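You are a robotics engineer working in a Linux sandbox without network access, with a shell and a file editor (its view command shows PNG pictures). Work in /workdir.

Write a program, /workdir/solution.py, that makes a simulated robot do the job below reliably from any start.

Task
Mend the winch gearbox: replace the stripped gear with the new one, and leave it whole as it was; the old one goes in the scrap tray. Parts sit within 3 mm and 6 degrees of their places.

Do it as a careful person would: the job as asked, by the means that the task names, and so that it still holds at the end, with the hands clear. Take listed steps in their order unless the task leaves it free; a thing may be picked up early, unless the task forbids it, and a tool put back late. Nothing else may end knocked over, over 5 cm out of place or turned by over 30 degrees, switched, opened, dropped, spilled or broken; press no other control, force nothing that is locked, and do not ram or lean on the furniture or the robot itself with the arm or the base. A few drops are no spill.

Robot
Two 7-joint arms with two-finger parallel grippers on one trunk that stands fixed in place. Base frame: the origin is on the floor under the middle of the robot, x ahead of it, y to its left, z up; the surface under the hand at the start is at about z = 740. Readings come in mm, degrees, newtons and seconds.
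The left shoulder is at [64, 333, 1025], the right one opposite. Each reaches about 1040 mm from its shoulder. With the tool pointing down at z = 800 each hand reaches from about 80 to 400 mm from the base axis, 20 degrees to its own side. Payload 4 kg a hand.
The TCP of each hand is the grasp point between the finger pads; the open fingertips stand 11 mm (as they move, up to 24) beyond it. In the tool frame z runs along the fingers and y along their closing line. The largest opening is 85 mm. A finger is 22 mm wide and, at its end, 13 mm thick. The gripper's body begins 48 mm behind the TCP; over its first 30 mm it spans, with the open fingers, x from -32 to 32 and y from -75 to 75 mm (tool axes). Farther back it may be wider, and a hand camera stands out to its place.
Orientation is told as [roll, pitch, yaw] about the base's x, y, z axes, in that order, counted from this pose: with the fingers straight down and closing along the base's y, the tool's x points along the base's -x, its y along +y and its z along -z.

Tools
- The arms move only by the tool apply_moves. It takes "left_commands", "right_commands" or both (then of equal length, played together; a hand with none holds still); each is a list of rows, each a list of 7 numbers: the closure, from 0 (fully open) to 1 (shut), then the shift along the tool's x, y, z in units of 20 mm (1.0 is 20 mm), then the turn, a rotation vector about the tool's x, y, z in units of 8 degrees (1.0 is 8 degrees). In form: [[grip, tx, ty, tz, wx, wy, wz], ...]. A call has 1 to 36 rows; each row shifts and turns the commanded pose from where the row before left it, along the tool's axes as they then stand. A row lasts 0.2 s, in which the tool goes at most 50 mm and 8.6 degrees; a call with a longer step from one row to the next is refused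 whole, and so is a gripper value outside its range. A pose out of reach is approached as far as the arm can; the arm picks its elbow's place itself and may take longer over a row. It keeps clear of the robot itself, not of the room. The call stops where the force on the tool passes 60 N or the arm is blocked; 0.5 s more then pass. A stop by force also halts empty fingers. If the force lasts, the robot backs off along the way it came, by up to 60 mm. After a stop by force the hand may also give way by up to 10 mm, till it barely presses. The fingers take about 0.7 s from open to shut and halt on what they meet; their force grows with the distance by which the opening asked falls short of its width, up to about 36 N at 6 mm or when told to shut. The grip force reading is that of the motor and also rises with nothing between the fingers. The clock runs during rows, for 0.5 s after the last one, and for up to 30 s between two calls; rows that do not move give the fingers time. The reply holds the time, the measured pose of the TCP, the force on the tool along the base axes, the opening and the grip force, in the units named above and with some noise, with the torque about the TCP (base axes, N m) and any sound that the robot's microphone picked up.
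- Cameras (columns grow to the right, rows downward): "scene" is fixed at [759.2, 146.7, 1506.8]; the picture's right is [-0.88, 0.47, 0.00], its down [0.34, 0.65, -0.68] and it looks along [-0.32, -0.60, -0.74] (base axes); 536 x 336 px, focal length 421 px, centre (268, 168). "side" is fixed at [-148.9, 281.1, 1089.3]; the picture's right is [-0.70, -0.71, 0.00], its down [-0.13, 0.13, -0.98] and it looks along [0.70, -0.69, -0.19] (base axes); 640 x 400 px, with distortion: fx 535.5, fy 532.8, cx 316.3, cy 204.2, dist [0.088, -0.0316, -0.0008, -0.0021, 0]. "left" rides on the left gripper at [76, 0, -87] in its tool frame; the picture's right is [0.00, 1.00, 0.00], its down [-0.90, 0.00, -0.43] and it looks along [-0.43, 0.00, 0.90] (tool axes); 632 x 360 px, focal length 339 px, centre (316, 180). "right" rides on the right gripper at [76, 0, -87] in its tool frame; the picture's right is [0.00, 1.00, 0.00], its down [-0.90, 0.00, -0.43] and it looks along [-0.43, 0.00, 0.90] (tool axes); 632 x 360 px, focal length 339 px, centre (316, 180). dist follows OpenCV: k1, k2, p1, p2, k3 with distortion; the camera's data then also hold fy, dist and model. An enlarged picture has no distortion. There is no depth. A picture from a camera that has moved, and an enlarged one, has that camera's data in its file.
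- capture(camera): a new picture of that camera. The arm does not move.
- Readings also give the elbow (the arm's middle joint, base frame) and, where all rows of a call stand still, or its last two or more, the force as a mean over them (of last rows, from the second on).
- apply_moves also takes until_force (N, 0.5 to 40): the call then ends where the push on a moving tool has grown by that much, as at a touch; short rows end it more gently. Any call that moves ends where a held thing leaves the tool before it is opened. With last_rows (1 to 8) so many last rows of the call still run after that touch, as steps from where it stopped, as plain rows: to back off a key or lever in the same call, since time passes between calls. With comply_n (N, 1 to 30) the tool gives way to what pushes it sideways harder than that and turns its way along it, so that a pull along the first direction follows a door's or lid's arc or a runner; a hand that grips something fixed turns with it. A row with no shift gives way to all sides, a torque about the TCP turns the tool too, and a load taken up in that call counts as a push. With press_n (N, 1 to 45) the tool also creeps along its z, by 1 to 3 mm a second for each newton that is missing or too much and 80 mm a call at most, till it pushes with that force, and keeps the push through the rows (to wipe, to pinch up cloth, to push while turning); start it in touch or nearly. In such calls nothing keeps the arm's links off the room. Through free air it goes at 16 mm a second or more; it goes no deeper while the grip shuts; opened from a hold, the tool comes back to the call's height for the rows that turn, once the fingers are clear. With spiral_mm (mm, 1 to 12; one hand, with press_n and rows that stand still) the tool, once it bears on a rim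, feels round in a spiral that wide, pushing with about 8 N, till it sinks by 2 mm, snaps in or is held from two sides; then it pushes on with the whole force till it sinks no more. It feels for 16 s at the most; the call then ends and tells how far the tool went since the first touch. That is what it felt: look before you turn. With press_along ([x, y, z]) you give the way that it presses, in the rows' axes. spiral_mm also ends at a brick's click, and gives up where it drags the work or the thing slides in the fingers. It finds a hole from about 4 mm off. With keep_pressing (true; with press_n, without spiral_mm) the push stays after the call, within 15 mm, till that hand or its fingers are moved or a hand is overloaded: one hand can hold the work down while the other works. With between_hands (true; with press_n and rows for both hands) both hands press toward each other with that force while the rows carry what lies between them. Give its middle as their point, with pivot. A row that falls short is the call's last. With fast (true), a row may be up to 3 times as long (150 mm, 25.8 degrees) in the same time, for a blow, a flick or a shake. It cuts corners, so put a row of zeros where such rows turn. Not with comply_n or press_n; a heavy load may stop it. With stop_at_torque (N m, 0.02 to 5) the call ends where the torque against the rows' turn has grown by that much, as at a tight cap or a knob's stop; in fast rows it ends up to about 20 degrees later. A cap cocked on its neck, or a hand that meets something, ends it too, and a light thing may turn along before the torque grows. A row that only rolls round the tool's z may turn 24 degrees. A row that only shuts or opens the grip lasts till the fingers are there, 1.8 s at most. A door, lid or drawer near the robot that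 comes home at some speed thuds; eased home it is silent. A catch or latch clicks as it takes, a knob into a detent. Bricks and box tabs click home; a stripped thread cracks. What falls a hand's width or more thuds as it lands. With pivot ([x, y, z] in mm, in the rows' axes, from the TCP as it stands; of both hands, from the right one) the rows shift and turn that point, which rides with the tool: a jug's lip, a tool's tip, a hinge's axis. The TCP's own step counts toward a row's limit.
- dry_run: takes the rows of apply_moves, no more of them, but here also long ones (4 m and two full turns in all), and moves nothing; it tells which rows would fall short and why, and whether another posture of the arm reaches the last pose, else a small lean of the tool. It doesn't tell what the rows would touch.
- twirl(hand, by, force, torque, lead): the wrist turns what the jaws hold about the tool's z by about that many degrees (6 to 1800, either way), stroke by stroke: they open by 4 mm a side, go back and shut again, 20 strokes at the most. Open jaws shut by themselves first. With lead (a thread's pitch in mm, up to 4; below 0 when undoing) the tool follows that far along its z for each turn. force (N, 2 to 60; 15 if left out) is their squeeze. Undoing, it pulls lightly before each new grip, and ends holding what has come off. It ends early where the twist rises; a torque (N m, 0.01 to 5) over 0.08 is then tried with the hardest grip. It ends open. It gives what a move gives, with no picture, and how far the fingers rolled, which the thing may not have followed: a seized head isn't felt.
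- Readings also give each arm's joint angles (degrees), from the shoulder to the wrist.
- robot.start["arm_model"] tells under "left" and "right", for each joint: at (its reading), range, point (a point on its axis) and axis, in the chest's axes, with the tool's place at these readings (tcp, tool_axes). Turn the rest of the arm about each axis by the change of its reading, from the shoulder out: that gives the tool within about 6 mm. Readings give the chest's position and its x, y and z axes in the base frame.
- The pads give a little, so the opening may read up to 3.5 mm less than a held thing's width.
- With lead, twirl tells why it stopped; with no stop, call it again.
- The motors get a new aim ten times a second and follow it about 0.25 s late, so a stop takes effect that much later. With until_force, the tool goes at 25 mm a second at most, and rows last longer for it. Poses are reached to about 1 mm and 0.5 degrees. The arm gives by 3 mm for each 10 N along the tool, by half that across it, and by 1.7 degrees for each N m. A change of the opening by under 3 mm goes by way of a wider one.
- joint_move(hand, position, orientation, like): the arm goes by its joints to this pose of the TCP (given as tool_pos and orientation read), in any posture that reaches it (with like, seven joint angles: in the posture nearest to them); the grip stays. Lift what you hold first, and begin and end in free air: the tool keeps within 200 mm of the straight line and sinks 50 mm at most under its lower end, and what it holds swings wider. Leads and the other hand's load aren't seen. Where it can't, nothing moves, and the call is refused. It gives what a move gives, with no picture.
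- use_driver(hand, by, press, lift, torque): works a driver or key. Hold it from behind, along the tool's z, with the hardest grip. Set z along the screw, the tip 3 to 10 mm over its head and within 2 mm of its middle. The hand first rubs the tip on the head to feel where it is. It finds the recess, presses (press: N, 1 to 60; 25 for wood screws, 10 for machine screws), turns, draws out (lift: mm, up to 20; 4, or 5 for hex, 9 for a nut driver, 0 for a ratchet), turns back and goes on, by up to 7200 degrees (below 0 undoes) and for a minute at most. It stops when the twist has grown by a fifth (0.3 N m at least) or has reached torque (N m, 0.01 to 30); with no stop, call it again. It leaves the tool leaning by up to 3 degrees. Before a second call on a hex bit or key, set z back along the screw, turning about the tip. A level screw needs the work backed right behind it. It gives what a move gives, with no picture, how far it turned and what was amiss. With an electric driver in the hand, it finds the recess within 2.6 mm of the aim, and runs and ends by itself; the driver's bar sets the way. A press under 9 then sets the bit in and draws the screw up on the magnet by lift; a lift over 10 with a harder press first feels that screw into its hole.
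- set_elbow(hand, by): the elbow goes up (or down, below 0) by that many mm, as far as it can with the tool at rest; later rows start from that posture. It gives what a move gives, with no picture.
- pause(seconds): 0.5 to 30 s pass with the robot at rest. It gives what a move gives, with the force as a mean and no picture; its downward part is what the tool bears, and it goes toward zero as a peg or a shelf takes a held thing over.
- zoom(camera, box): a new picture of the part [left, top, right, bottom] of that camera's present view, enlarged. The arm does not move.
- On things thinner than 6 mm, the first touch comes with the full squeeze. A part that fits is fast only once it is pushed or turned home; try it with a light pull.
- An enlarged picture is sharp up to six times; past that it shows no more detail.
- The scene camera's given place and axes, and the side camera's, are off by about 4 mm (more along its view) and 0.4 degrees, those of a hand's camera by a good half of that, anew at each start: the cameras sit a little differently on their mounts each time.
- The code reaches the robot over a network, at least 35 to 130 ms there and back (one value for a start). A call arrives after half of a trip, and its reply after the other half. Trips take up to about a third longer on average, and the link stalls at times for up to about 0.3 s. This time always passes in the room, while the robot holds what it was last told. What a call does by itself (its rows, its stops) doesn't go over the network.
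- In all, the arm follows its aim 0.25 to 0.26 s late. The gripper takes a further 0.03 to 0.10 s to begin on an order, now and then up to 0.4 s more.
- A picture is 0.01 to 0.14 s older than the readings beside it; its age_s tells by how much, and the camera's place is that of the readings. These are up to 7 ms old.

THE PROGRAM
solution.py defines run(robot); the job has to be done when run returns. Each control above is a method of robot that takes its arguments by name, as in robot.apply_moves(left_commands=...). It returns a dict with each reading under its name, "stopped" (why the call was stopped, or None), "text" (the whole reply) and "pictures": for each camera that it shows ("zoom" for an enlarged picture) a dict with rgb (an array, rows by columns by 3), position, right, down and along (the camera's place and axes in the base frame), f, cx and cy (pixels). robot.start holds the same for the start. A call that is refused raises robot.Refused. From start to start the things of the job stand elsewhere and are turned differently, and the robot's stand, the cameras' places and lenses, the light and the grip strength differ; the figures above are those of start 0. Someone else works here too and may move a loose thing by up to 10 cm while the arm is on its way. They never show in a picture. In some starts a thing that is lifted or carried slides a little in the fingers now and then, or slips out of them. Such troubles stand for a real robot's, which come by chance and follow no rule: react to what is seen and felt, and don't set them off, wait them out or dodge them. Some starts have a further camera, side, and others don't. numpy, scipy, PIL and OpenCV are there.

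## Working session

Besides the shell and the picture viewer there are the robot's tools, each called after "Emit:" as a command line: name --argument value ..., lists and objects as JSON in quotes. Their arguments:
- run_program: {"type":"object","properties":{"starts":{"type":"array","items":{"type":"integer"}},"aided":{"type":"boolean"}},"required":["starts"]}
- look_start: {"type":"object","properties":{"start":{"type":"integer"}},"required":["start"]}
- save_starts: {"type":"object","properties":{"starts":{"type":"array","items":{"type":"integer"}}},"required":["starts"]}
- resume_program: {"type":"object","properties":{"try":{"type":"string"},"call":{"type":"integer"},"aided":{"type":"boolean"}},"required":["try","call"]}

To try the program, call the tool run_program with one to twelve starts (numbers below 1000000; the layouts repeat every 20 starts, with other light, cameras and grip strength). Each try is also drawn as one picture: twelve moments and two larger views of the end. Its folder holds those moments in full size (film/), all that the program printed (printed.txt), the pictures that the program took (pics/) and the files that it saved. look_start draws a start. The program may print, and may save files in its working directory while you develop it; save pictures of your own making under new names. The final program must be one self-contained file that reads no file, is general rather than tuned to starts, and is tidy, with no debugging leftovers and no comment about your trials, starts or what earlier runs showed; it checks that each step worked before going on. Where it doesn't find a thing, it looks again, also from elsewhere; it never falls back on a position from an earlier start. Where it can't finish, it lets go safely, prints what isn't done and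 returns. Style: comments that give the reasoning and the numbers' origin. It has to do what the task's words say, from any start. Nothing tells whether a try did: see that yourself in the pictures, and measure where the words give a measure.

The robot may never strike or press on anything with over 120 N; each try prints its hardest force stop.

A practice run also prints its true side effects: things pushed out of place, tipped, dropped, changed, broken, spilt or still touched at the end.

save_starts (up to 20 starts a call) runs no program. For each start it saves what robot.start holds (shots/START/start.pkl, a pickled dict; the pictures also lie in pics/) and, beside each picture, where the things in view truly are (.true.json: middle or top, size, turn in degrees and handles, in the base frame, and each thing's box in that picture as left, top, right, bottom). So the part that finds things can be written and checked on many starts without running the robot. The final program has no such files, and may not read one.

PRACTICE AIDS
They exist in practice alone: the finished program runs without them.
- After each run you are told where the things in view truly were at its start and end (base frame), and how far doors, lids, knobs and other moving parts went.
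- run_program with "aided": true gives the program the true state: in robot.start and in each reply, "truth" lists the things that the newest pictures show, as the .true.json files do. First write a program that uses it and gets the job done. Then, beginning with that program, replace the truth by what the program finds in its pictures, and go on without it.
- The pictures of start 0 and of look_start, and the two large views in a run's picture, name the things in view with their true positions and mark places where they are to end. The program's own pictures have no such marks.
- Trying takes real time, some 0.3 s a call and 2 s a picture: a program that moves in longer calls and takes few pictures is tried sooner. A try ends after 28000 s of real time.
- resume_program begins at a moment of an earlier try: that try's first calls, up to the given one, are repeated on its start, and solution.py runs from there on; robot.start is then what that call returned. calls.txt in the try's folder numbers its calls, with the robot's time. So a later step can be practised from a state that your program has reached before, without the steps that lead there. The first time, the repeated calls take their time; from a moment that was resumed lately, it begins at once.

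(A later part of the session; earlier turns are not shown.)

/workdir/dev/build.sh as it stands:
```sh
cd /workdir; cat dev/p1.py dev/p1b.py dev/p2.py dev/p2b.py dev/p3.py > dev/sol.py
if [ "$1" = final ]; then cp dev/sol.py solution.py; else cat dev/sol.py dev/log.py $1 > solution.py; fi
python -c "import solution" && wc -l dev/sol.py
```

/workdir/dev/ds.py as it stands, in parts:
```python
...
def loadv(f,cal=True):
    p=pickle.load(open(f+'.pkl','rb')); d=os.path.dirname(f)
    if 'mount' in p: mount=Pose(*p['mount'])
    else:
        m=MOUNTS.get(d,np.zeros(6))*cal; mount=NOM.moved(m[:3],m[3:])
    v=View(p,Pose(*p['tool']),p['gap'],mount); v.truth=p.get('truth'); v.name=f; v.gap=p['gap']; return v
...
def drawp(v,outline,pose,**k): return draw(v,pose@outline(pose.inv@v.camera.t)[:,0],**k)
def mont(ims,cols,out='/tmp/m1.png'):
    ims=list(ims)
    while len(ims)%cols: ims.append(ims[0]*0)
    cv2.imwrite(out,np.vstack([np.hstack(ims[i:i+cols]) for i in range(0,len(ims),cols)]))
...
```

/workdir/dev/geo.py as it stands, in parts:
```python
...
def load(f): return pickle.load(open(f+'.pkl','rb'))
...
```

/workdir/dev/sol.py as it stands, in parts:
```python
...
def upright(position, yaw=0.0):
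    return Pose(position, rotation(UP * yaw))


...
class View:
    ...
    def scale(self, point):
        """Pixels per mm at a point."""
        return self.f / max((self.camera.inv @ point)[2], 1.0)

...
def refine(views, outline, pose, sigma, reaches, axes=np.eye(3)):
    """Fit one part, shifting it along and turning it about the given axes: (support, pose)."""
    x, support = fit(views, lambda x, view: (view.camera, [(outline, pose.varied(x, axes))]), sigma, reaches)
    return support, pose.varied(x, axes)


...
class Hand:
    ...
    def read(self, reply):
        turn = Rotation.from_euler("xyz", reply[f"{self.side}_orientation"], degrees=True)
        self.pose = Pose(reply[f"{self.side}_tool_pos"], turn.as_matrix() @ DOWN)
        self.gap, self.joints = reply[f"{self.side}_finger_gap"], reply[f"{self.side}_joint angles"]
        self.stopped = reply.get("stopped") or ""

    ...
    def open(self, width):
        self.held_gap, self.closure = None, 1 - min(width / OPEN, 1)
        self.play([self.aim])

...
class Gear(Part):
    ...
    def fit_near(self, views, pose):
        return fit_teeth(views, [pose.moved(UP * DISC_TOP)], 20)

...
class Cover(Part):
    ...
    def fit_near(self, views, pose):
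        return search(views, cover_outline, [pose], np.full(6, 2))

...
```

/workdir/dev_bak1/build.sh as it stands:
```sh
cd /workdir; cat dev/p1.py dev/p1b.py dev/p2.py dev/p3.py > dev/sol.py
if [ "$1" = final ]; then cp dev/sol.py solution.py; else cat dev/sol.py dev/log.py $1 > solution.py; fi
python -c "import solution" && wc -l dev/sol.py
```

```bash
cd /workdir; cat dev/log.py dev/hook.py dev/ev.sh dev/sm.sh dev/show.py; cat dev/ds.py | head -80
```

```text
# ================= DEV ONLY
import pickle, time, traceback, functools
np.set_printoptions(precision=1, suppress=True, linewidth=200)
_L = dict(f=None, n=0, truth={}, t=0, depth=0, job=None)
def log(*a):
    if _L['f'] is None: _L['f'] = open('log.txt', 'w')
    print('%6.1f ' % _L['t'] + ' ' * _L['depth'] + ' '.join(str(x) for x in a), file=_L['f'], flush=True)
def _s(v):
    if isinstance(v, Pose): return f'<{v.t} y{v.yaw:.1f} t{min(v.tilt,180-v.tilt) if v.tilt>150 else v.tilt:.1f}>'
    if isinstance(v, Part): return v.name
    if isinstance(v, View): return getattr(v, 'name', 'view')
    if isinstance(v, (tuple, list)): return '(' + ','.join(_s(x) for x in v[:4]) + ')'
    if isinstance(v, (float, np.floating)): return '%.2f' % v
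    if callable(v): return getattr(v, '__name__', 'f')
    return str(v)[:60] if np.size(v) < 10 else '.'
def _wrap(owner, name, args=True):
    f = owner[name] if isinstance(owner, dict) else getattr(owner, name, None)
    if f is None: return
    @functools.wraps(f)
    def g(*a, **k):
        shown = a if isinstance(owner, dict) else a[1:]
        if not isinstance(owner, dict): log('>', name, *[_s(x) for x in shown])
        _L['depth'] += 1; t0 = time.process_time()
        try: r = f(*a, **k)
        except Setback as e:
            if not hasattr(e, 'seen'): e.seen = 1; log('SETBACK', e)
            raise
        finally: _L['depth'] -= 1
        if r is not None or isinstance(owner, dict): log('<', name, _s(shown[0]) if isinstance(owner, dict) else '', _s(r), 'cpu %.1f' % (time.process_time() - t0))
        return r
    if isinstance(owner, dict): owner[name] = g
    else: setattr(owner, name, g)
for _n in ('find_box', 'calibrate', 'find_table_edge', 'find_tray',  'find_spots', 'fit_teeth', 'fit_silhouette'):
    if _n in globals(): _wrap(globals(), _n)
for _n in [n for n, f in vars(Job).items() if callable(f) and n not in ('__init__', 'clearance', 'travel', 'stand', 'look', 'overviews', 'tool_for', 'looks_like', 'sightings', 'look_round', 'choose', 'over', 'do', 'spot_tray', 'obstacles')]:
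    _wrap(Job, _n)
for _c in (Gear, Cover): _wrap(_c, 'fit_anyhow'); _wrap(_c, 'fit_near')
_refine = refine
def refine(views, outline, pose, sigma, reaches, *a):
    r = _refine(views, outline, pose, sigma, reaches, *a)
    if np.all(np.asarray(sigma) == 1): log('< pregrasp', _s(r))
    return r
_look = Job.look
def _dev_look(self, *a, **k):
    _L['job'] = self
    v = _look(self, *a, **k); _L['n'] += 1; v.name = 'v%02d' % _L['n']
    p = dict(rgb=v.rgb.astype(np.uint8), f=v.f, cx=v.centre[0] + .5, cy=v.centre[1] + .5, tool=(v.tool.t, v.tool.R), gap=self.hand.gap,
             mount=(self.mount.t, self.mount.R), truth=dict(_L['truth']), wood=self.wood, box=self.box and (self.box.t, self.box.R), wall=self.wall)
    pickle.dump(p, open(v.name + '.pkl', 'wb')); log('look', v.name, v.rgb.shape[:2], _s(v.tool))
    return v
Job.look = _dev_look
class _Spy:
    def __init__(s, r): s.r = r; s.start = r.start; s.Refused = r.Refused; s.note(r.start); s.n = 0
    def note(s, r):
        for t in r.get('truth', None) or []:
            if 'centre' in t:
                o = _L['truth'].get(t['name'])
                if t['name'] in ('new gear', 'scrap tray', 'gearbox cover', 'stripped gear') and (not o or np.linalg.norm(np.subtract(o['centre'], t['centre'])) > 1.5):
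                    log('   TRUTH', t['name'], t['centre'], 'yaw', t.get('yaw'), 'tilt', t.get('tilt'))
                _L['truth'][t['name']] = t
    def __getattr__(s, name):
        f = getattr(s.r, name)
        def g(**k):
            r = f(**k); s.n += 1; _L['t'] = r.get('t', _L['t']); s.note(r)
            if name == 'dry_run': log('dry', 'every row is in reach' in r['text'] or r['text'][:150])
            elif 'right_tool_pos' in r and name not in ('capture', 'zoom'):
                o = {a: b for a, b in k.items() if 'commands' not in a and a != 'press_along'}
                j = _L['job']; eg = '' if not j else ' elb %.0f' % (r['right_elbow'][1] - j.wall)
                log('#%d' % s.n, len(k.get('right_commands', [])), o or '', r['right_tool_pos'], r['right_orientation'], 'F', r['right_contact_force'], 'gap', r['right_finger_gap'], eg,
                    (r['stopped'] or '')[:130], 'REACH ' + str(r['right_joint angles']) + r['text'][max(0,r['text'].find('out of reach')-80):][:400].replace('\n',' ') if 'out of reach' in r['text'] else '', r['text'][-260:].replace('\n', ' ') if 'spiral_mm' in k else '')
            return r
        return g
_run = run
def run(robot):
    try: _run(_Spy(robot))
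    except Exception: log(traceback.format_exc()); raise
    log('END')

# forced drops, for practising recovery
import random as _random
_H = dict(left=dict(cover=1, old=1, new=1), armed=None, rng=None)
_play = Hand.play
_pick = Job.pick
def _hook_pick(self, part, seat=None):
    _H['rng'] = _H['rng'] or _random.Random(int(self.mount.t[0] * 1e4))
    _pick(self, part, seat)
    key = 'cover' if part is self.cover else 'old' if part is self.old_gear else 'new'
    _H['armed'] = (key, self) if _H['left'][key] and _H['rng'].random() < 0.75 else None
Job.pick = _hook_pick
def _hook_play(self, poses, **o):
    if _H['armed'] and self.side == 'right' and not o and len(poses) > 8:
        key, job = _H['armed']; _H['armed'] = None; rng = _H['rng']
        d = np.array([np.linalg.norm(p.t[:2] - poses[0].t[:2]) for p in poses])
        ks = [k for k in range(min(len(poses), 32)) if 0 < d[k] < d.max() - 1]
        if ks:
            _H['left'][key] -= 1
            k = max(1, rng.choice(ks) - rng.choice([0, 1]))
            poses = poses[:k + 2] + [poses[min(k + 2, len(poses) - 1)]] * 4
            rows = self.commands(poses)['right_commands']
            for r in rows[k:k + 3]: r[0] = max(0, 1 - (self.gap + 14) / 85)
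            log('FORCED DROP', key)
            reply = self.robot.apply_moves(right_commands=rows); self.read(reply); self.aim = self.pose
            self.held_gap = None; raise Setback('the part slipped out of the fingers')
    return _play(self, poses, **o)
Hand.play = _hook_play
# events of one run
grep -E "SETBACK|FORCED|TRUTH|Traceback|Error|< fit_anyhow|< find_spots|pregrasp|> (take_|scrap_|fit_new|put_|park |recover)|dry [^T]|spiral|press_n|< fit_near" $1/log.txt | sed -e 's/  */ /g' | cut -c1-${4:-150} | awk -v a=${2:-0} '$1>=a' | head -${3:-40}
for d in runs/$1_*; do echo "== $d $(tail -1 $d/printed.txt | cut -c1-150)"; grep -E "SETBACK|Traceback|Error|spiral|press_n|REACH|left the tool|dry [^T]" $d/log.txt | cut -c1-${2:-210} | head -${3:-8}; done
from ds import *
ims=[]
for f in sys.argv[2:]:
    ims.append(draw(loadv(f.replace('.pkl','')),sc=1))
mont(ims,int(sys.argv[1]))
import sys,pickle,glob,os,time
sys.path.insert(0,'/workdir/dev')
from sol import *
NOM=Pose([75.6,0,-87], Rotation.from_matrix(np.column_stack([[0,1,0],[-.9025,0,-.431],[-.431,0,.9025]])).as_matrix())
MOUNTS=pickle.load(open('/workdir/dev/mounts.pkl','rb'))
def loadv(f,cal=True):
    p=pickle.load(open(f+'.pkl','rb')); d=os.path.dirname(f)
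    if 'mount' in p: mount=Pose(*p['mount'])
    else:
        m=MOUNTS.get(d,np.zeros(6))*cal; mount=NOM.moved(m[:3],m[3:])
    v=View(p,Pose(*p['tool']),p['gap'],mount); v.truth=p.get('truth'); v.name=f; v.gap=p['gap']; return v
def startv(i):
    s=pickle.load(open(f'/workdir/shots/{i}/start.pkl','rb')); p=s['pictures']['right']
    v=View(p,Pose(s['right_tool_pos'],np.diag([-1.,1,-1])),85,NOM)
    import json
    v.truth={}
    for f in glob.glob(f'/workdir/shots/{i}/pics/*.true.json'):
        for t in json.load(open(f))['things']:
            if 'centre' in t: v.truth[t['name']]=t
    v.name=f'start{i}'; return v
def T(v,n): return np.array(v.truth[n]['centre'])
def draw(v,pts=(),col=(0,255,0),im=None,sc=1.5,gain=1.4):
    if im is None:
        im=np.clip(255*(v.rgb[:,:,::-1]/255)**(1/gain),0,255).astype(np.uint8).copy()
        im=cv2.resize(im,None,fx=sc,fy=sc,interpolation=cv2.INTER_CUBIC)
        cs,_=cv2.findContours(cv2.resize((~v.clear).astype(np.uint8),None,fx=sc,fy=sc),cv2.RETR_LIST,cv2.CHAIN_APPROX_SIMPLE); cv2.drawContours(im,cs,-1,(255,0,0),1)
        cv2.putText(im,v.name[-30:],(5,14),0,.45,(0,255,255),1)
    if len(pts):
      for u in (v.project(pts)+0.5)*sc-0.5:
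        if np.abs(u).max()<5000: cv2.circle(im,tuple((u*16).round().astype(int)),16,col,-1,cv2.LINE_AA,4)
    return im
def drawp(v,outline,pose,**k): return draw(v,pose@outline(pose.inv@v.camera.t)[:,0],**k)
def mont(ims,cols,out='/tmp/m1.png'):
    ims=list(ims)
    while len(ims)%cols: ims.append(ims[0]*0)
    cv2.imwrite(out,np.vstack([np.hstack(ims[i:i+cols]) for i in range(0,len(ims),cols)]))
DIRS=sorted(glob.glob('runs/008*'))+sorted(glob.glob('runs/011*'))
```

View /workdir/start0/pics/000_scene.png

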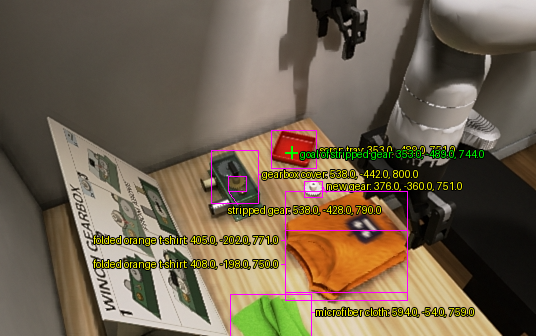

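```bash
cd /workdir; bash dev/build.sh
```

```text
1201 dev/sol.py
```

Emit:
run_program --starts '[301,302,303,304,305,306,307,308,309,310,311,312]' --aided true

```text
start 301: the program ran to its end; ended at 218 s after 120 calls; force stops 0; side effects: none; picture: runs/019_start301/film.png
truly, at the start (base frame, mm): new gear middle [532.0, -450.0, 751.0], turned -6.0 degrees; gearbox cover middle [638.0, -442.0, 800.0], turned -90.0 degrees; stripped gear middle [638.0, -428.0, 790.0], turned -90.0 degrees; scrap tray top [422.0, -430.0, 744.0], turned -95.0 degrees; scrap tray middle [422.0, -430.0, 751.0], turned -95.0 degrees; folded orange t-shirt middle [505.0, -202.0, 771.0], turned -89.0 degrees; folded orange t-shirt middle [508.0, -198.0, 750.0], turned -91.0 degrees; microfiber cloth middle [694.0, -54.0, 759.0]
truly, at the end (base frame, mm): new gear middle [638.0, -428.0, 790.0], turned -7.0 degrees; gearbox cover middle [638.0, -442.0, 800.0], turned -90.0 degrees; stripped gear middle [421.0, -428.0, 755.0], turned -86.0 degrees; scrap tray top [422.0, -430.0, 744.0], turned -95.0 degrees; scrap tray middle [422.0, -430.0, 751.0], turned -95.0 degrees; folded orange t-shirt middle [505.0, -202.0, 771.0], turned -89.0 degrees; folded orange t-shirt middle [508.0, -198.0, 750.0], turned -91.0 degrees
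The gearbox is mended.

start 302: the program ran to its end; ended at 214 s after 120 calls; force stops 0; side effects: none; picture: runs/019_start302/film.png
truly, at the start (base frame, mm): new gear middle [528.0, -438.0, 751.0], turned 50.0 degrees; gearbox cover middle [638.0, -492.0, 800.0], turned -90.0 degrees; stripped gear middle [638.0, -478.0, 790.0], turned -90.0 degrees; scrap tray top [470.0, -534.0, 744.0], turned 2.0 degrees; scrap tray middle [470.0, -534.0, 751.0], turned 2.0 degrees; folded orange t-shirt middle [505.0, -252.0, 771.0], turned -89.0 degrees; folded orange t-shirt middle [508.0, -248.0, 750.0], turned -91.0 degrees
truly, at the end (base frame, mm): new gear middle [639.0, -478.0, 790.0], turned 49.0 degrees; gearbox cover middle [638.0, -492.0, 800.0], turned -90.0 degrees; stripped gear middle [470.0, -535.0, 755.0], turned -86.0 degrees; scrap tray top [470.0, -534.0, 744.0], turned 2.0 degrees; scrap tray middle [470.0, -534.0, 751.0], turned 2.0 degrees; folded orange t-shirt middle [505.0, -252.0, 771.0], turned -89.0 degrees; folded orange t-shirt middle [508.0, -248.0, 750.0], turned -91.0 degrees
The gearbox is mended.

start 303: the program ran to its end; ended at 219 s after 120 calls; force stops 0; side effects: none; picture: runs/019_start303/film.png
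truly, at the start (base frame, mm): new gear middle [533.0, -263.0, 751.0], turned 163.0 degrees; gearbox cover middle [638.0, -342.0, 800.0], turned -90.0 degrees; stripped gear middle [638.0, -328.0, 790.0], turned -90.0 degrees; scrap tray top [468.0, -396.0, 744.0], turned -92.0 degrees; folded orange t-shirt middle [505.0, -102.0, 771.0], turned -89.0 degrees; scrap tray middle [468.0, -396.0, 751.0], turned -92.0 degrees; folded orange t-shirt middle [508.0, -98.0, 750.0], turned -91.0 degrees
truly, at the end (base frame, mm): new gear middle [638.0, -328.0, 790.0], turned 157.0 degrees; gearbox cover middle [638.0, -343.0, 800.0], turned -90.0 degrees; stripped gear middle [465.0, -395.0, 755.0], turned -86.0 degrees; scrap tray top [468.0, -396.0, 744.0], turned -92.0 degrees; scrap tray middle [468.0, -396.0, 751.0], turned -92.0 degrees; folded orange t-shirt middle [505.0, -102.0, 771.0], turned -89.0 degrees; folded orange t-shirt middle [508.0, -98.0, 750.0], turned -91.0 degrees
The gearbox is mended.

start 304: the program ran to its end; ended at 236 s after 139 calls; force stops 0; side effects: none; picture: runs/019_start304/film.png
truly, at the start (base frame, mm): new gear middle [434.0, -418.0, 751.0], turned -95.0 degrees; gearbox cover middle [538.0, -492.0, 800.0], turned -90.0 degrees; stripped gear middle [538.0, -478.0, 790.0], turned -90.0 degrees; scrap tray top [399.0, -545.0, 744.0], turned -95.0 degrees; microfiber cloth middle [594.0, -104.0, 759.0]; folded orange t-shirt middle [405.0, -252.0, 771.0], turned -89.0 degrees; scrap cup middle [758.0, -88.0, 770.0], turned -100.0 degrees; folded orange t-shirt middle [408.0, -248.0, 750.0], turned -91.0 degrees; scrap tray middle [399.0, -545.0, 751.0], turned -95.0 degrees; gearbox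 leaflet middle [797.0, -376.0, 873.0], turned -92.0 degrees
truly, at the end (base frame, mm): new gear middle [538.0, -478.0, 790.0], turned -118.0 degrees; gearbox cover middle [538.0, -492.0, 800.0], turned -90.0 degrees; stripped gear middle [398.0, -547.0, 755.0], turned -86.0 degrees; scrap tray top [399.0, -545.0, 744.0], turned -95.0 degrees; scrap tray middle [399.0, -545.0, 751.0], turned -95.0 degrees; folded orange t-shirt middle [405.0, -252.0, 771.0], turned -89.0 degrees; folded orange t-shirt middle [408.0, -248.0, 750.0], turned -91.0 degrees; microfiber cloth middle [594.0, -104.0, 759.0]; scrap cup middle [758.0, -88.0, 770.0], turned -100.0 degrees
The gearbox is mended.

start 305: the program ran to its end; ended at 210 s after 119 calls; force stops 0; side effects: none; picture: runs/019_start305/film.png
truly, at the start (base frame, mm): new gear middle [542.0, -444.0, 751.0], turned -84.0 degrees; gearbox cover middle [688.0, -492.0, 800.0], turned -90.0 degrees; stripped gear middle [688.0, -478.0, 790.0], turned -90.0 degrees; scrap tray top [527.0, -547.0, 744.0], turned 118.0 degrees; scrap tray middle [527.0, -547.0, 751.0], turned 118.0 degrees; microfiber cloth middle [744.0, -104.0, 759.0]; folded orange t-shirt middle [555.0, -252.0, 771.0], turned -89.0 degrees; folded orange t-shirt middle [558.0, -248.0, 750.0], turned -91.0 degrees
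truly, at the end (base frame, mm): new gear middle [688.0, -478.0, 790.0], turned -75.0 degrees; gearbox cover middle [688.0, -492.0, 800.0], turned -90.0 degrees; stripped gear middle [525.0, -548.0, 755.0], turned -86.0 degrees; scrap tray top [527.0, -547.0, 744.0], turned 118.0 degrees; scrap tray middle [527.0, -547.0, 751.0], turned 118.0 degrees; folded orange t-shirt middle [555.0, -252.0, 771.0], turned -89.0 degrees; folded orange t-shirt middle [558.0, -248.0, 750.0], turned -91.0 degrees
The gearbox is mended.

start 306: the program ran to its end; ended at 213 s after 119 calls; force stops 0; side effects: none; picture: runs/019_start306/film.png
truly, at the start (base frame, mm): new gear middle [450.0, -473.0, 751.0], turned -123.0 degrees; gearbox cover middle [538.0, -392.0, 800.0], turned -90.0 degrees; stripped gear middle [538.0, -378.0, 790.0], turned -90.0 degrees; scrap tray top [321.0, -421.0, 744.0], turned 144.0 degrees; scrap tray middle [321.0, -421.0, 751.0], turned 144.0 degrees; folded orange t-shirt middle [405.0, -152.0, 771.0], turned -89.0 degrees; folded orange t-shirt middle [408.0, -148.0, 750.0], turned -91.0 degrees; microfiber cloth middle [594.0, -4.0, 759.0]
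truly, at the end (base frame, mm): new gear middle [538.0, -378.0, 790.0], turned -159.0 degrees; gearbox cover middle [538.0, -392.0, 800.0], turned -90.0 degrees; stripped gear middle [322.0, -420.0, 755.0], turned -86.0 degrees; scrap tray top [321.0, -421.0, 744.0], turned 144.0 degrees; scrap tray middle [321.0, -421.0, 751.0], turned 144.0 degrees; folded orange t-shirt middle [405.0, -152.0, 771.0], turned -89.0 degrees; folded orange t-shirt middle [408.0, -148.0, 750.0], turned -91.0 degrees; microfiber cloth middle [594.0, -4.0, 759.0]
The gearbox is mended.

start 307: the program ran to its end; ended at 211 s after 115 calls; force stops 0; side effects: none; picture: runs/019_start307/film.png
truly, at the start (base frame, mm): new gear middle [392.0, -486.0, 751.0], turned 153.0 degrees; gearbox cover middle [538.0, -392.0, 800.0], turned -90.0 degrees; stripped gear middle [538.0, -378.0, 790.0], turned -90.0 degrees; scrap tray top [386.0, -373.0, 744.0], turned 157.0 degrees; folded orange t-shirt middle [405.0, -152.0, 771.0], turned -89.0 degrees; folded orange t-shirt middle [408.0, -148.0, 750.0], turned -91.0 degrees; scrap tray middle [386.0, -373.0, 751.0], turned 157.0 degrees; microfiber cloth middle [594.0, -4.0, 759.0]
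truly, at the end (base frame, mm): new gear middle [332.0, -478.0, 751.0], turned 149.0 degrees; gearbox cover middle [560.0, -222.0, 762.0], turned -90.0 degrees; stripped gear middle [385.0, -373.0, 755.0], turned -86.0 degrees; scrap tray top [386.0, -373.0, 744.0], turned 157.0 degrees; scrap tray middle [386.0, -373.0, 751.0], turned 157.0 degrees; folded orange t-shirt middle [405.0, -152.0, 771.0], turned -89.0 degrees; folded orange t-shirt middle [408.0, -148.0, 750.0], turned -91.0 degrees
Stopped, as the hand was held up on its way. Not done: fitting the new gear, putting the cover back, a last look in the scrap tray

start 308: the program ran to its end; ended at 216 s after 121 calls; force stops 0; side effects: none; picture: runs/019_start308/film.png
truly, at the start (base frame, mm): new gear middle [411.0, -405.0, 751.0], turned -16.0 degrees; gearbox cover middle [588.0, -442.0, 800.0], turned -90.0 degrees; stripped gear middle [588.0, -428.0, 790.0], turned -90.0 degrees; scrap tray top [441.0, -495.0, 744.0], turned -84.0 degrees; folded orange t-shirt middle [455.0, -202.0, 771.0], turned -89.0 degrees; folded orange t-shirt middle [458.0, -198.0, 750.0], turned -91.0 degrees; scrap tray middle [441.0, -495.0, 751.0], turned -84.0 degrees; microfiber cloth middle [644.0, -54.0, 759.0]
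truly, at the end (base frame, mm): new gear middle [588.0, -429.0, 790.0], turned -22.0 degrees; gearbox cover middle [588.0, -442.0, 800.0], turned -90.0 degrees; stripped gear middle [441.0, -497.0, 755.0], turned -86.0 degrees; scrap tray top [441.0, -495.0, 744.0], turned -84.0 degrees; scrap tray middle [441.0, -495.0, 751.0], turned -84.0 degrees; folded orange t-shirt middle [455.0, -202.0, 771.0], turned -89.0 degrees; folded orange t-shirt middle [458.0, -198.0, 750.0], turned -91.0 degrees
The gearbox is mended.

start 309: the program ran to its end; ended at 214 s after 120 calls; force stops 0; side effects: none; picture: runs/019_start309/film.png
truly, at the start (base frame, mm): new gear middle [462.0, -326.0, 751.0], turned 176.0 degrees; gearbox cover middle [538.0, -342.0, 800.0], turned -90.0 degrees; stripped gear middle [538.0, -328.0, 790.0], turned -90.0 degrees; scrap tray top [331.0, -319.0, 744.0], turned -121.0 degrees; scrap tray middle [331.0, -319.0, 751.0], turned -121.0 degrees; folded orange t-shirt middle [405.0, -102.0, 771.0], turned -89.0 degrees; folded orange t-shirt middle [408.0, -98.0, 750.0], turned -91.0 degrees; microfiber cloth middle [594.0, 46.0, 759.0]
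truly, at the end (base frame, mm): new gear middle [538.0, -328.0, 790.0], turned 173.0 degrees; gearbox cover middle [538.0, -343.0, 800.0], turned -90.0 degrees; stripped gear middle [329.0, -318.0, 755.0], turned -86.0 degrees; scrap tray top [331.0, -319.0, 744.0], turned -121.0 degrees; scrap tray middle [331.0, -319.0, 751.0], turned -121.0 degrees; folded orange t-shirt middle [405.0, -102.0, 771.0], turned -89.0 degrees; folded orange t-shirt middle [408.0, -98.0, 750.0], turned -91.0 degrees
The gearbox is mended.

start 310: the program ran to its end; ended at 214 s after 121 calls; force stops 0; side effects: none; picture: runs/019_start310/film.png
truly, at the start (base frame, mm): new gear middle [347.0, -343.0, 751.0], turned -23.0 degrees; gearbox cover middle [588.0, -342.0, 800.0], turned -90.0 degrees; stripped gear middle [588.0, -328.0, 790.0], turned -90.0 degrees; scrap tray top [463.0, -319.0, 744.0], turned -177.0 degrees; folded orange t-shirt middle [455.0, -102.0, 771.0], turned -89.0 degrees; folded orange t-shirt middle [458.0, -98.0, 750.0], turned -91.0 degrees; scrap tray middle [463.0, -319.0, 751.0], turned -177.0 degrees; microfiber cloth middle [644.0, 46.0, 759.0]
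truly, at the end (base frame, mm): new gear middle [588.0, -328.0, 790.0], turned -21.0 degrees; gearbox cover middle [588.0, -343.0, 800.0], turned -90.0 degrees; stripped gear middle [461.0, -318.0, 755.0], turned -86.0 degrees; scrap tray top [463.0, -319.0, 744.0], turned -177.0 degrees; scrap tray middle [463.0, -319.0, 751.0], turned -177.0 degrees; folded orange t-shirt middle [455.0, -102.0, 771.0], turned -89.0 degrees; folded orange t-shirt middle [458.0, -98.0, 750.0], turned -91.0 degrees; gearbox leaflet middle [841.0, -211.0, 873.0], turned -86.0 degrees
The gearbox is mended.

start 311: the program ran to its end; ended at 490 s after 247 calls; force stops 0; side effects: none; picture: runs/019_start311/film.png
truly, at the start (base frame, mm): new gear middle [516.0, -556.0, 751.0], turned -22.0 degrees; gearbox cover middle [588.0, -492.0, 800.0], turned -90.0 degrees; stripped gear middle [588.0, -478.0, 790.0], turned -90.0 degrees; scrap tray top [403.0, -466.0, 744.0], turned -34.0 degrees; scrap tray middle [403.0, -466.0, 751.0], turned -34.0 degrees; folded orange t-shirt middle [455.0, -252.0, 771.0], turned -89.0 degrees; folded orange t-shirt middle [458.0, -248.0, 750.0], turned -91.0 degrees; microfiber cloth middle [644.0, -104.0, 759.0]
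truly, at the end (base frame, mm): new gear middle [588.0, -478.0, 790.0], turned -23.0 degrees; gearbox cover middle [608.0, -323.0, 762.0], turned -90.0 degrees; stripped gear middle [403.0, -467.0, 755.0], turned -86.0 degrees; scrap tray top [403.0, -466.0, 744.0], turned -34.0 degrees; scrap tray middle [403.0, -466.0, 751.0], turned -34.0 degrees; folded orange t-shirt middle [455.0, -252.0, 771.0], turned -89.0 degrees; gearbox leaflet middle [863.0, -368.0, 873.0], turned -91.0 degrees; folded orange t-shirt middle [458.0, -248.0, 750.0], turned -91.0 degrees; microfiber cloth middle [644.0, -104.0, 759.0]
Stopped, as the fingers did not shut on the part. Not done: fitting the new gear, putting the cover back, a last look in the scrap tray

start 312: the program ran to its end; ended at 262 s after 135 calls; force stops 0; side effects: none; picture: runs/019_start312/film.png
truly, at the start (base frame, mm): new gear middle [734.0, -514.0, 751.0], turned -86.0 degrees; gearbox cover middle [638.0, -442.0, 800.0], turned -90.0 degrees; stripped gear middle [638.0, -428.0, 790.0], turned -90.0 degrees; scrap tray top [498.0, -434.0, 744.0], turned -30.0 degrees; microfiber cloth middle [694.0, -54.0, 759.0]; folded orange t-shirt middle [505.0, -202.0, 771.0], turned -89.0 degrees; scrap tray middle [498.0, -434.0, 751.0], turned -30.0 degrees; folded orange t-shirt middle [508.0, -198.0, 750.0], turned -91.0 degrees; scrap cup middle [858.0, -38.0, 770.0], turned -100.0 degrees
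truly, at the end (base frame, mm): new gear middle [638.0, -428.0, 790.0], turned -77.0 degrees; gearbox cover middle [638.0, -443.0, 800.0], turned -90.0 degrees; stripped gear middle [494.0, -434.0, 755.0], turned -86.0 degrees; scrap tray top [498.0, -434.0, 744.0], turned -30.0 degrees; scrap tray middle [498.0, -434.0, 751.0], turned -30.0 degrees; folded orange t-shirt middle [505.0, -202.0, 771.0], turned -89.0 degrees; folded orange t-shirt middle [508.0, -198.0, 750.0], turned -91.0 degrees
The gearbox is mended.
```

```bash
cd /workdir; bash dev/ev.sh runs/019_start307 100 40 220; grep -n -B12 -A3 "SETBACK" runs/019_start307/log.txt | head -60 | cut -c1-520
```

```text
 100.2 < pregrasp (0.76,<[ 538. -378.5 779. ] y-3.8 t0.3>)
 107.2 TRUTH stripped gear [539.0, -378.0, 811.0] yaw -90.0 tilt 0
 110.8 TRUTH stripped gear [386.0, -372.0, 827.0] yaw -86.0 tilt 0
 113.7 TRUTH stripped gear [386.0, -374.0, 785.0] yaw -86.0 tilt 0
 116.9 TRUTH stripped gear [385.0, -373.0, 755.0] yaw -86.0 tilt 0
 119.7 > scrap_old_gear
 124.8 > fit_new_gear
 129.3 < find_spots (v21) ((0.46,[ 554.1 -424.3 770.1]),(0.44,[ 350.1 -142.3 770.1]),(0.44,[ 382.1 -478.3 770.1]),(0.28,[ 208.1 -464.3 770.1])) cpu 0.0
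 139.1 < find_spots (v22,v23,v24) ((0.33,[ 392.1 -484.3 748.1])) cpu 0.4
 139.1 < fit_anyhow (0.87,<[ 392.3 -486.5 739.9] y3.8 t0.2>) cpu 4.1
 150.7 SETBACK the hand was held up on its way
 150.7 > recover
 153.6 > fit_new_gear
 157.0 SETBACK the hand was held up on its way
 157.0 > recover
 159.8 > fit_new_gear
 162.1 SETBACK the hand was held up on its way
 162.1 > recover
 164.9 > fit_new_gear
 167.9 SETBACK the hand was held up on its way
 167.9 > recover
 170.8 > fit_new_gear
 176.0 SETBACK the hand was held up on its way
 176.0 > recover
 178.9 > fit_new_gear
 184.2 SETBACK the hand was held up on its way
 184.2 > recover
 186.9 > fit_new_gear
 192.3 SETBACK the hand was held up on its way
 192.3 > recover
 194.9 > fit_new_gear
 200.2 < fit_near (0.85,<[ 392.6 -486.6 739.5] y3.7 t0.2>) cpu 0.3
 208.8 TRUTH new gear [332.0, -478.0, 751.0] yaw 149.0 tilt 0
 208.8 SETBACK the hand was held up on its way
 208.8 > recover
 211.0 SETBACK the hand was held up on its way
133- 136.6   #74 12  [347.6, -418.1, 868.4] [0.2, -15.1, 0.1] F [-0.3, 0.0, -0.5] gap 85.4  elb 174   
134- 136.6   look v23 (360, 632) <[ 347.6 -418.1  868.4] y0.1 t15.1>
135- 139.1   #76 8  [382.6, -448.6, 885.2] [0.0, -0.1, 0.2] F [-0.1, 0.6, -0.2] gap 85.4  elb 181   
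136- 139.1   look v24 (360, 632) <[ 382.6 -448.6  885.2] y0.2 t0.1>
137- 139.1   < find_spots (v22,v23,v24) ((0.33,[ 392.1 -484.3  748.1])) cpu 0.4
138- 139.1   > fit_anyhow (v22,v23,v24) (.,.,.) [ 392.1 -484.3  748.1]
139- 139.1    < fit_teeth (v22,v23,v24) (0.87,<[ 392.3 -486.5  739.9] y3.8 t0.2>) cpu 4.1
140- 139.1   < fit_anyhow  (0.87,<[ 392.3 -486.5  739.9] y3.8 t0.2>) cpu 4.1
141- 139.1  > pick new gear
142- 139.1   dry True
143- 146.5   #79 1  [382.6, -448.6, 885.3] [0.0, -0.1, 0.2] F [0.3, 0.0, -0.3] gap 30.1  elb 181   
144- 150.7   #80 19  [373.9, -469.2, 828.0] [-0.1, -24.3, -40.9] F [0.4, 0.7, -0.3] gap 30.1  elb 124  REACH [-27.8, 22.7, -16.9, 145.0, -63.7, -19.6, -141.7]9, 145.0, -63.7, -19.6, -141.7] right_elbow: [199.2, -410.5, 1414.0] right hand out of reach, approached as far as the arm can: row 17 (row 17: joint 4 at its end (1 is at the shoulder); short by 8.0 mm and 0.0 degrees) right joints allow a turn about the tool's z of: [40.0, -320.0] chest position: [-0.1, 0.0, 1024.8] chest axes: [[1.0, 0.0, 0.0], [0.0, 1.0, 0
145: 150.7   SETBACK the hand was held up on its way
146- 150.7 > recover
147- 150.7  > let_go
148- 151.7   #81 1  [374.0, -469.1, 828.0] [-0.1, -24.2, -40.9] F [0.8, 0.3, -0.2] gap 42.0  elb 124   
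149- 153.6   #82 6  [365.2, -460.2, 858.7] [-0.1, -24.2, -40.9] F [-0.5, 0.0, 0.3] gap 42.0  elb 159   
150- 153.6 > fit_new_gear
151- 153.6  > find new gear
152- 157.0   #83 15  [357.4, -433.4, 872.8] [-1.4, -15.5, 0.1] F [0.2, 0.0, 0.7] gap 42.0  elb 50 stopped in row 14 (right hand): the arm was blocked; the commanded pose is now the measured one  
153: 157.0   SETBACK the hand was held up on its way
154- 157.0 > recover
155- 157.0  > let_go
156- 158.0   #84 1  [357.8, -433.0, 872.8] [-1.4, -15.7, 0.2] F [0.6, 0.8, 0.0] gap 54.1  elb 52   
157- 159.8   #85 6  [348.1, -433.1, 906.1] [-0.9, -15.2, -0.1] F [-0.6, 0.3, 0.4] gap 54.1  elb 52   
158- 159.8 > fit_new_gear
159- 159.8  > find new gear
160- 162.1   #86 10  [356.9, -430.7, 869.9] [-1.1, -15.0, -0.1] F [-0.2, 0.2, 0.1] gap 54.1  elb 51 stopped in row 9 (right hand): the arm was blocked (upper arm on something outside); the commanded pose is now the measured one  
161: 162.1   SETBACK the hand was held up on its way
162- 162.1 > recover
163- 162.1  > let_go
164- 163.1   #87 1  [357.5, -430.2, 870.3] [-1.0, -15.2, 0.1] F [-0.6, -0.6, -0.4] gap 66.2  elb 53   
165- 164.9   #88 6  [347.7, -429.9, 902.9] [-0.6, -15.1, -0.2] F [-0.6, 0.5, 0.3] gap 66.2  elb 58   
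166- 164.9 > fit_new_gear
167- 164.9  > find new gear
168- 167.9   #89 10  [358.9, -430.7, 870.0] [-1.1, -15.1, 0.4] F [-0.5, -0.8, 0.4] gap 66.2  elb 58 stopped in row 8 (right hand): the arm was blocked; the commanded pose is now the measured one  
169: 167.9   SETBACK the hand was held up on its way
170- 167.9 > recover
171- 167.9  > let_go
172- 168.9   #90 1  [358.8, -430.7, 870.1] [-1.1, -15.1, 0.4] F [-0.3, 0.7, 0.7] gap 78.1  elb 60   
173- 170.8   #91 6  [349.9, -430.0, 903.6] [-1.1, -15.1, 0.4] F [0.2, 1.1, 0.3] gap 78.1  elb 72   
174- 170.8 > fit_new_gear
175- 170.8  > find new gear
176- 173.4   #92 10  [359.2, -426.1, 849.8] [0.2, -15.2, 0.1] F [1.0, -0.2, 0.8] gap 78.1  elb 53   
177- 173.4   look v25 (360, 632) <[ 359.2 -426.1  849.8] y0.1 t15.2>
178- 176.0   #94 9  [370.6, -440.1, 877.7] [-1.8, -10.9, 0.3] F [0.0, 0.2, -0.4] gap 78.1  elb 57 stopped in row 5 (right hand): the arm was blocked (upper arm on something outside); the commanded pose is now the measured one  
179: 176.0   SETBACK the hand was held up on its way
180- 176.0 > recover
181- 176.0  > let_go
182- 177.0   #95 1  [370.5, -440.4, 877.7] [-1.8, -10.9, 0.3] F [1.1, -0.6, 0.2] gap 85.3  elb 56   
183- 178.9   #96 6  [364.4, -437.3, 911.9] [-1.8, -10.9, 0.3] F [-0.1, 0.5, 0.6] gap 85.3  elb 79   
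184- 178.9 > fit_new_gear
185- 178.9  > find new gear
186- 181.5   #97 10  [356.1, -425.6, 850.1] [-0.2, -14.9, 0.1] F [-0.4, -0.2, 0.4] gap 85.3  elb 69   
187- 181.5   look v26 (360, 632) <[ 356.1 -425.6  850.1] y0.1 t14.9>
188- 184.2   #99 9  [382.1, -448.9, 877.9] [-2.1, -6.8, -0.4] F [-0.5, -0.8, -0.3] gap 85.3  elb 59 stopped in row 6 (right hand): the arm was blocked (upper arm on something outside); the commanded pose is now the measured one  
189: 184.2   SETBACK the hand was held up on its way
190- 184.2 > recover
191- 184.2  > let_go
192- 185.1   #100 1  [382.1, -448.9, 878.0] [-2.1, -6.9, -0.4] F [-0.7, -0.5, 0.0] gap 85.3  elb 59   
```

```bash
cd /workdir; bash dev/ev.sh runs/019_start311 100 60 200
```

```text
 100.4 TRUTH stripped gear [588.0, -478.0, 811.0] yaw -90.0 tilt 1
 104.1 TRUTH stripped gear [403.0, -467.0, 828.0] yaw -86.0 tilt 0
 107.1 TRUTH stripped gear [402.0, -466.0, 784.0] yaw -86.0 tilt 0
 110.2 TRUTH stripped gear [403.0, -467.0, 755.0] yaw -86.0 tilt 0
 113.0 > scrap_old_gear
 118.3 > fit_new_gear
 122.2 < find_spots (v21) ((0.48,[ 601.7 -526.6 771.2]),(0.46,[ 497.7 -550.6 771.2]),(0.45,[ 399.7 -242.6 771.2]),(0.24,[ 257.7 -568.6 771.2])) cpu 0.0
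 132.6 < find_spots (v22,v23,v24) ((0.39,[ 515.7 -554.6 747.2])) cpu 0.4
 132.6 < fit_anyhow (0.75,<[ 515.8 -556.3 739.8] y-5.1 t0.3>) cpu 3.9
 142.9 < pregrasp (0.87,<[ 515.8 -556.1 740.5] y-5.2 t0.1>)
 150.0 TRUTH new gear [517.0, -556.0, 773.0] yaw -22.0 tilt 0
 153.4 TRUTH new gear [588.0, -479.0, 823.0] yaw -21.0 tilt 0
 155.7 TRUTH new gear [588.0, -478.0, 814.0] yaw -20.0 tilt 0
 159.4 TRUTH new gear [588.0, -478.0, 790.0] yaw -23.0 tilt 1
 162.3 > fit_new_gear
 167.9 < fit_near (0.50,<[ 588.3 -478.3 779.4] y-5.9 t0.4>) cpu 0.3
 172.3 < find_spots (v29) ((0.47,[ 593.7 -524.6 771.2]),(0.38,[ 593.7 -480.6 771.2]),(0.37,[ 461.7 -390.6 771.2]),(0.20,[ 509.7 -622.6 771.2])) cpu 0.1
 181.0 < find_spots (v30,v31,v32) ((0.44,[ 585.7 -522.6 787.2])) cpu 0.4
 181.0 < fit_anyhow (0.54,<[ 584.1 -520.8 797.3] y-0.1 t3.4>) cpu 9.4
 181.0 > park new gear
 202.7 < pregrasp (0.10,<[ 584.1 -520.9 797.1] y0.1 t3.5>)
 208.2 SETBACK the fingers did not shut on the part
 208.2 > recover
 211.5 > fit_new_gear
 218.7 < fit_near (0.16,<[ 581.9 -520.6 798.8] y-3.0 t4.3>) cpu 0.3
 223.1 < find_spots (v37) ((0.47,[ 593.7 -522.6 771.2]),(0.37,[ 595.7 -478.6 771.2]),(0.34,[ 457.7 -394.6 771.2]),(0.11,[ 487.7 -440.6 771.2])) cpu 0.1
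 232.1 < find_spots (v38,v39,v40) ((0.44,[ 585.7 -522.6 785.2])) cpu 0.4
 232.1 < fit_anyhow (0.54,<[ 583.7 -521.1 797.6] y155.7 t5.4>) cpu 8.7
 232.1 > park new gear
 249.1 < pregrasp (0.14,<[ 583.6 -521.2 797.5] y155.6 t5.3>)
 254.6 SETBACK the fingers did not shut on the part
 254.6 > recover
 257.9 > fit_new_gear
 265.9 < fit_near (0.16,<[ 582. -520.4 799.9] y149.8 t5.2>) cpu 0.3
 270.4 < find_spots (v44) ((0.47,[ 593.7 -522.6 771.2]),(0.37,[ 457.7 -396.6 771.2]),(0.37,[ 595.7 -478.6 771.2]),(0.11,[ 617.7 -314.6 771.2])) cpu 0.1
 279.3 < find_spots (v45,v46,v47) ((0.44,[ 585.7 -522.6 787.2])) cpu 0.4
 279.3 < fit_anyhow (0.54,<[ 583.9 -520.8 797.3] y-179.0 t5.0>) cpu 8.8
 279.3 > park new gear
 295.9 < pregrasp (0.12,<[ 583.8 -520.9 797.3] y-178.8 t4.9>)
 301.3 SETBACK the fingers did not shut on the part
 301.3 > recover
 304.5 > fit_new_gear
 312.0 < fit_near (0.13,<[ 582.5 -519.7 798.3] y179.4 t5.4>) cpu 0.3
 316.1 < find_spots (v51) ((0.47,[ 595.7 -522.6 771.2]),(0.37,[ 457.7 -396.6 771.2]),(0.37,[ 595.7 -478.6 771.2]),(0.11,[ 617.7 -312.6 771.2])) cpu 0.1
 324.8 < find_spots (v52,v53,v54) ((0.44,[ 585.7 -522.6 787.2])) cpu 0.5
 324.8 < fit_anyhow (0.54,<[ 583.7 -521.2 797.3] y178.1 t3.1>) cpu 8.6
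 324.8 > park new gear
 341.6 < pregrasp (0.10,<[ 584. -521.4 797.3] y178.2 t3.1>)
 347.1 SETBACK the fingers did not shut on the part
 347.1 > recover
 350.4 > fit_new_gear
 358.0 < fit_near (0.17,<[ 581.4 -520.3 799.6] y176.9 t4.9>) cpu 0.3
 362.3 < find_spots (v58) ((0.47,[ 593.7 -522.6 771.2]),(0.38,[ 457.7 -396.6 771.2]),(0.38,[ 593.7 -478.6 771.2]),(0.11,[ 489.7 -440.6 771.2])) cpu 0.0
 371.1 < find_spots (v59,v60,v61) ((0.43,[ 585.7 -522.6 787.2])) cpu 0.3
 371.1 < fit_anyhow (0.53,<[ 584.8 -520.7 796.1] y154.8 t1.4>) cpu 9.0
 371.1 > park new gear
 388.4 < pregrasp (0.09,<[ 584.7 -520.9 796.1] y154.8 t1.4>)
 393.7 SETBACK the fingers did not shut on the part
 393.7 > recover
 397.0 > fit_new_gear
```

```bash
cd /workdir; d=runs/019_start311; python dev/show.py 2 $d/v27.pkl $d/v28.pkl $d/v31.pkl $d/v32.pkl; python - <<'E'
import pickle,numpy as np
s=pickle.load(open('shots/0/start.pkl','rb'))
print(s.keys())
m=s['arm_model']['right']
print(m.keys() if hasattr(m,'keys') else type(m))
for k,v in m.items():
    if k=='joints':
        for j in v: print(j)
    else: print(k,v)
print(s['right_elbow'])
E
grep -h "fit_near" runs/019_*/log.txt | grep "<" | grep -v "> fit" | sed -e 's/  */ /g' | awk '{print $4}' | cut -c2-5 | tr '\n' ' '
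```

```text
dict_keys(['stopped', 'text', 't', 'left_tool_pos', 'left_orientation', 'left_contact_force', 'left_torque', 'left_finger_gap', 'left_finger_force', 'left_joint angles', 'left_elbow', 'right_tool_pos', 'right_orientation', 'right_contact_force', 'right_torque', 'right_finger_gap', 'right_finger_force', 'right_joint angles', 'right_elbow', 'chest position', 'chest axes', 'pictures', 'arm_model'])
dict_keys(['at', 'range', 'point', 'axis', 'slides', 'tcp', 'tool_axes'])
at [-43.79, -4.69, -14.29, 109.05, -1.19, 75.49, -150.16]
range [[-175.0, 175.0], [-126.0, 126.0], [-175.0, 175.0], [2.0, 145.0], [-175.0, 175.0], [-117.0, 117.0], [-175.0, 175.0]]
point [[60.0, -330.0, -128.4], [56.3, -333.9, 0.0], [39.5, -326.6, 209.7], [30.2, -309.1, 419.2], [208.4, -404.0, 366.9], [297.4, -454.9, 340.4], [297.5, -454.7, 172.9]]
axis [[0.0, 0.0, 1.0], [0.6921, 0.7218, 0.0], [0.059, -0.0566, -0.9967], [0.493, 0.8698, -0.0202], [-0.8397, 0.4818, 0.2504], [0.4976, 0.8674, 0.0], [0.0, 0.0001, 1.0]]
slides [False, False, False, False, False, False, False]
tcp [297.5, -454.8, 30.9]
tool_axes [[-1.0, 0.0001, 0.0], [0.0001, 1.0, -0.0001], [0.0, -0.0001, -1.0]]
[30.2, -306.4, 1442.8]
0.63 0.68 0.71 0.85 0.80 0.66 0.64 0.79 0.75 0.80 0.69 0.65 0.70 0.83 0.72 0.74 0.79 0.66 0.61 0.65 0.76 0.03 0.76 0.77 0.60 0.57 0.69 0.60 0.82 0.62 0.63 0.65 0.83 0.74 0.76 0.83 0.54 0.68 0.69 0.71 0.85 0.63 0.75 0.66 0.85 0.75 0.65 0.65 0.71 0.76 0.89 0.81 0.65 0.71 0.78 0.68 0.85 0.81 0.64 0.59 0.61 0.56 0.50 0.16 0.16 0.13 0.17 0.11 0.16 0.65 0.75 0.73 0.81 0.76 0.59 
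```

View /tmp/m1.png

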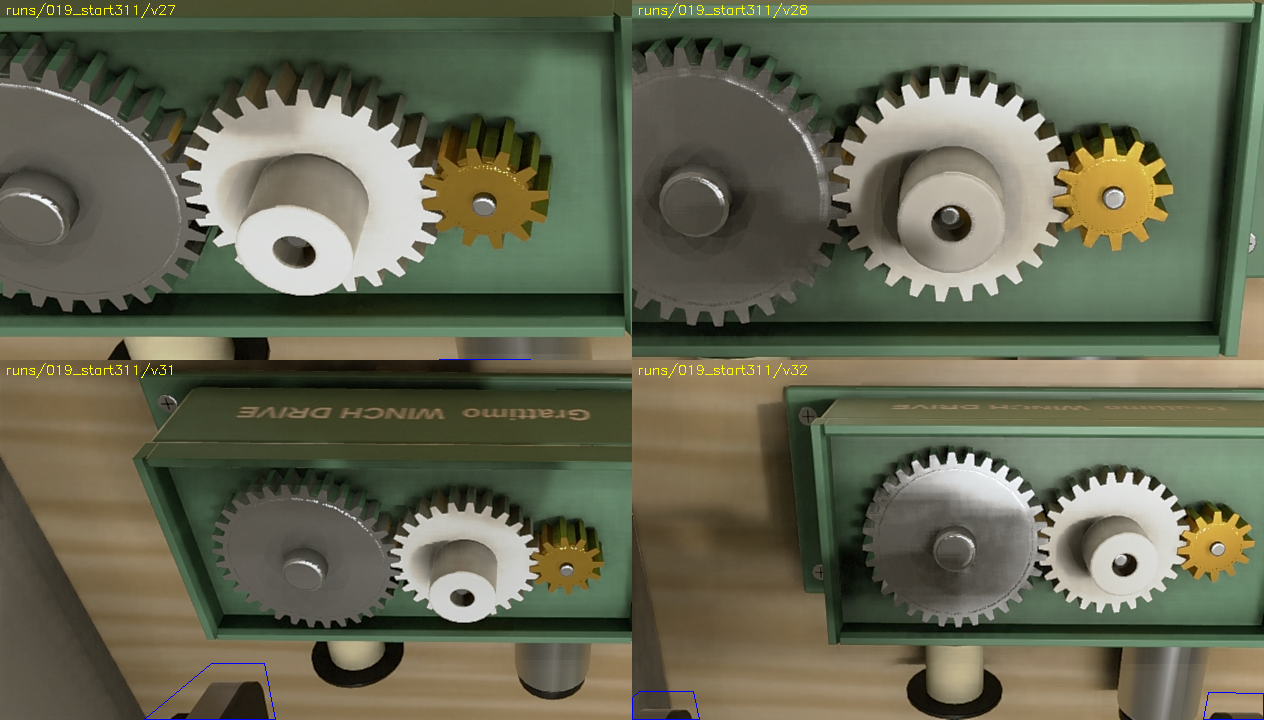

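```bash
cd /workdir; cat > dev/t_a.py <<'E'
from ds import *
d='runs/019_start311/'
vs=[loadv(d+'v27'),loadv(d+'v28')]
g=Gear('n',False)
s,p=g.fit_near(vs,upright([588,-478,779.4]))
print(s,p.t,p.yaw,p.tilt)
for v in vs:
    print(refine([v],gear_outline,p,np.full(6,1e-3),(0.5,))[0], refine([v],gear_outline,p,np.full(6,2),(1,0.7,0.5,0.5))[0], v.scale(p.t))
mont([drawp(v,gear_outline,p,sc=1.5) for v in vs],2)
E
cd dev; python -c "
import os;os.chdir('/workdir');exec(open('dev/t_a.py').read())"
```

```text
Traceback (most recent call last):
  File "<string>", line 2, in <module>
    import os;os.chdir('/workdir');exec(open('dev/t_a.py').read())
                                   ~~~~^^^^^^^^^^^^^^^^^^^^^^^^^^^
  File "<string>", line 1, in <module>
ModuleNotFoundError: No module named 'ds'
```

View /tmp/m1.png

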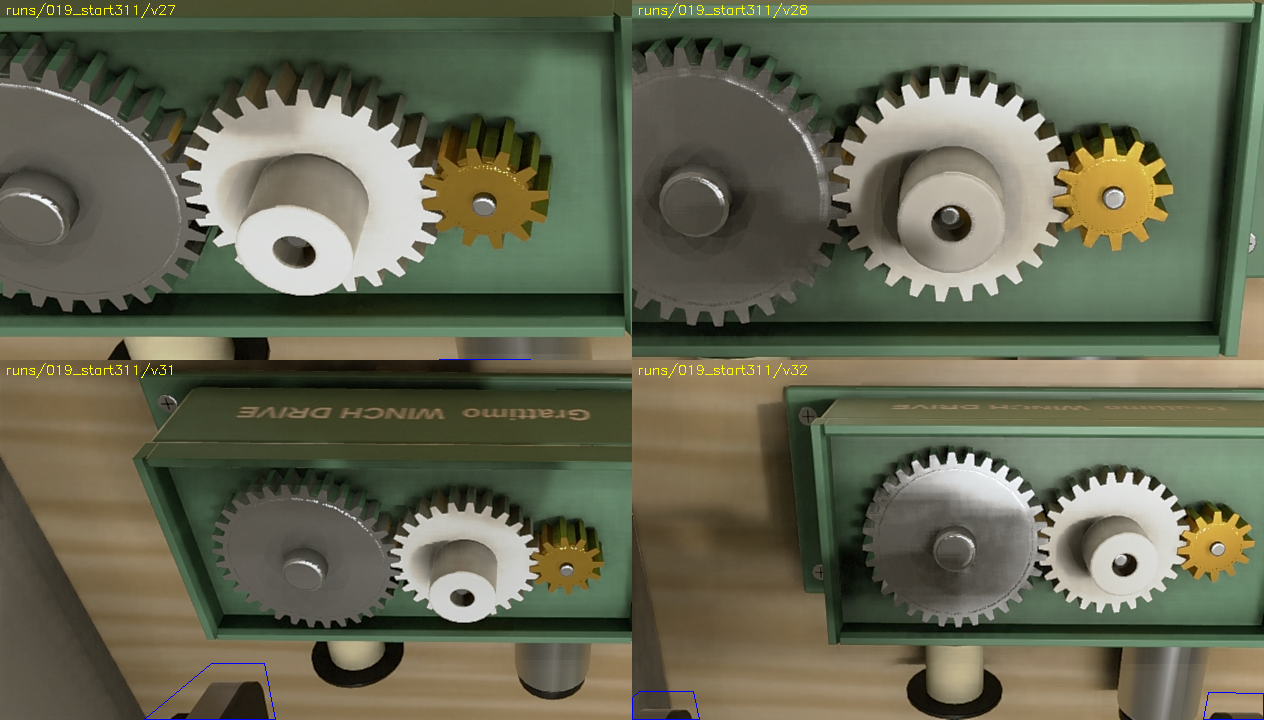

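```bash
cd /workdir; python dev/t_a.py
```

```text
0.49619615758974844 [ 588.31753173 -478.33476729  779.42349137] -5.932326570960146 0.39770417246492984
0.3184160239540908 0.8474223110345774 5.898368124799392
0.6983688722615553 0.8968625214191104 5.476809690385687
```

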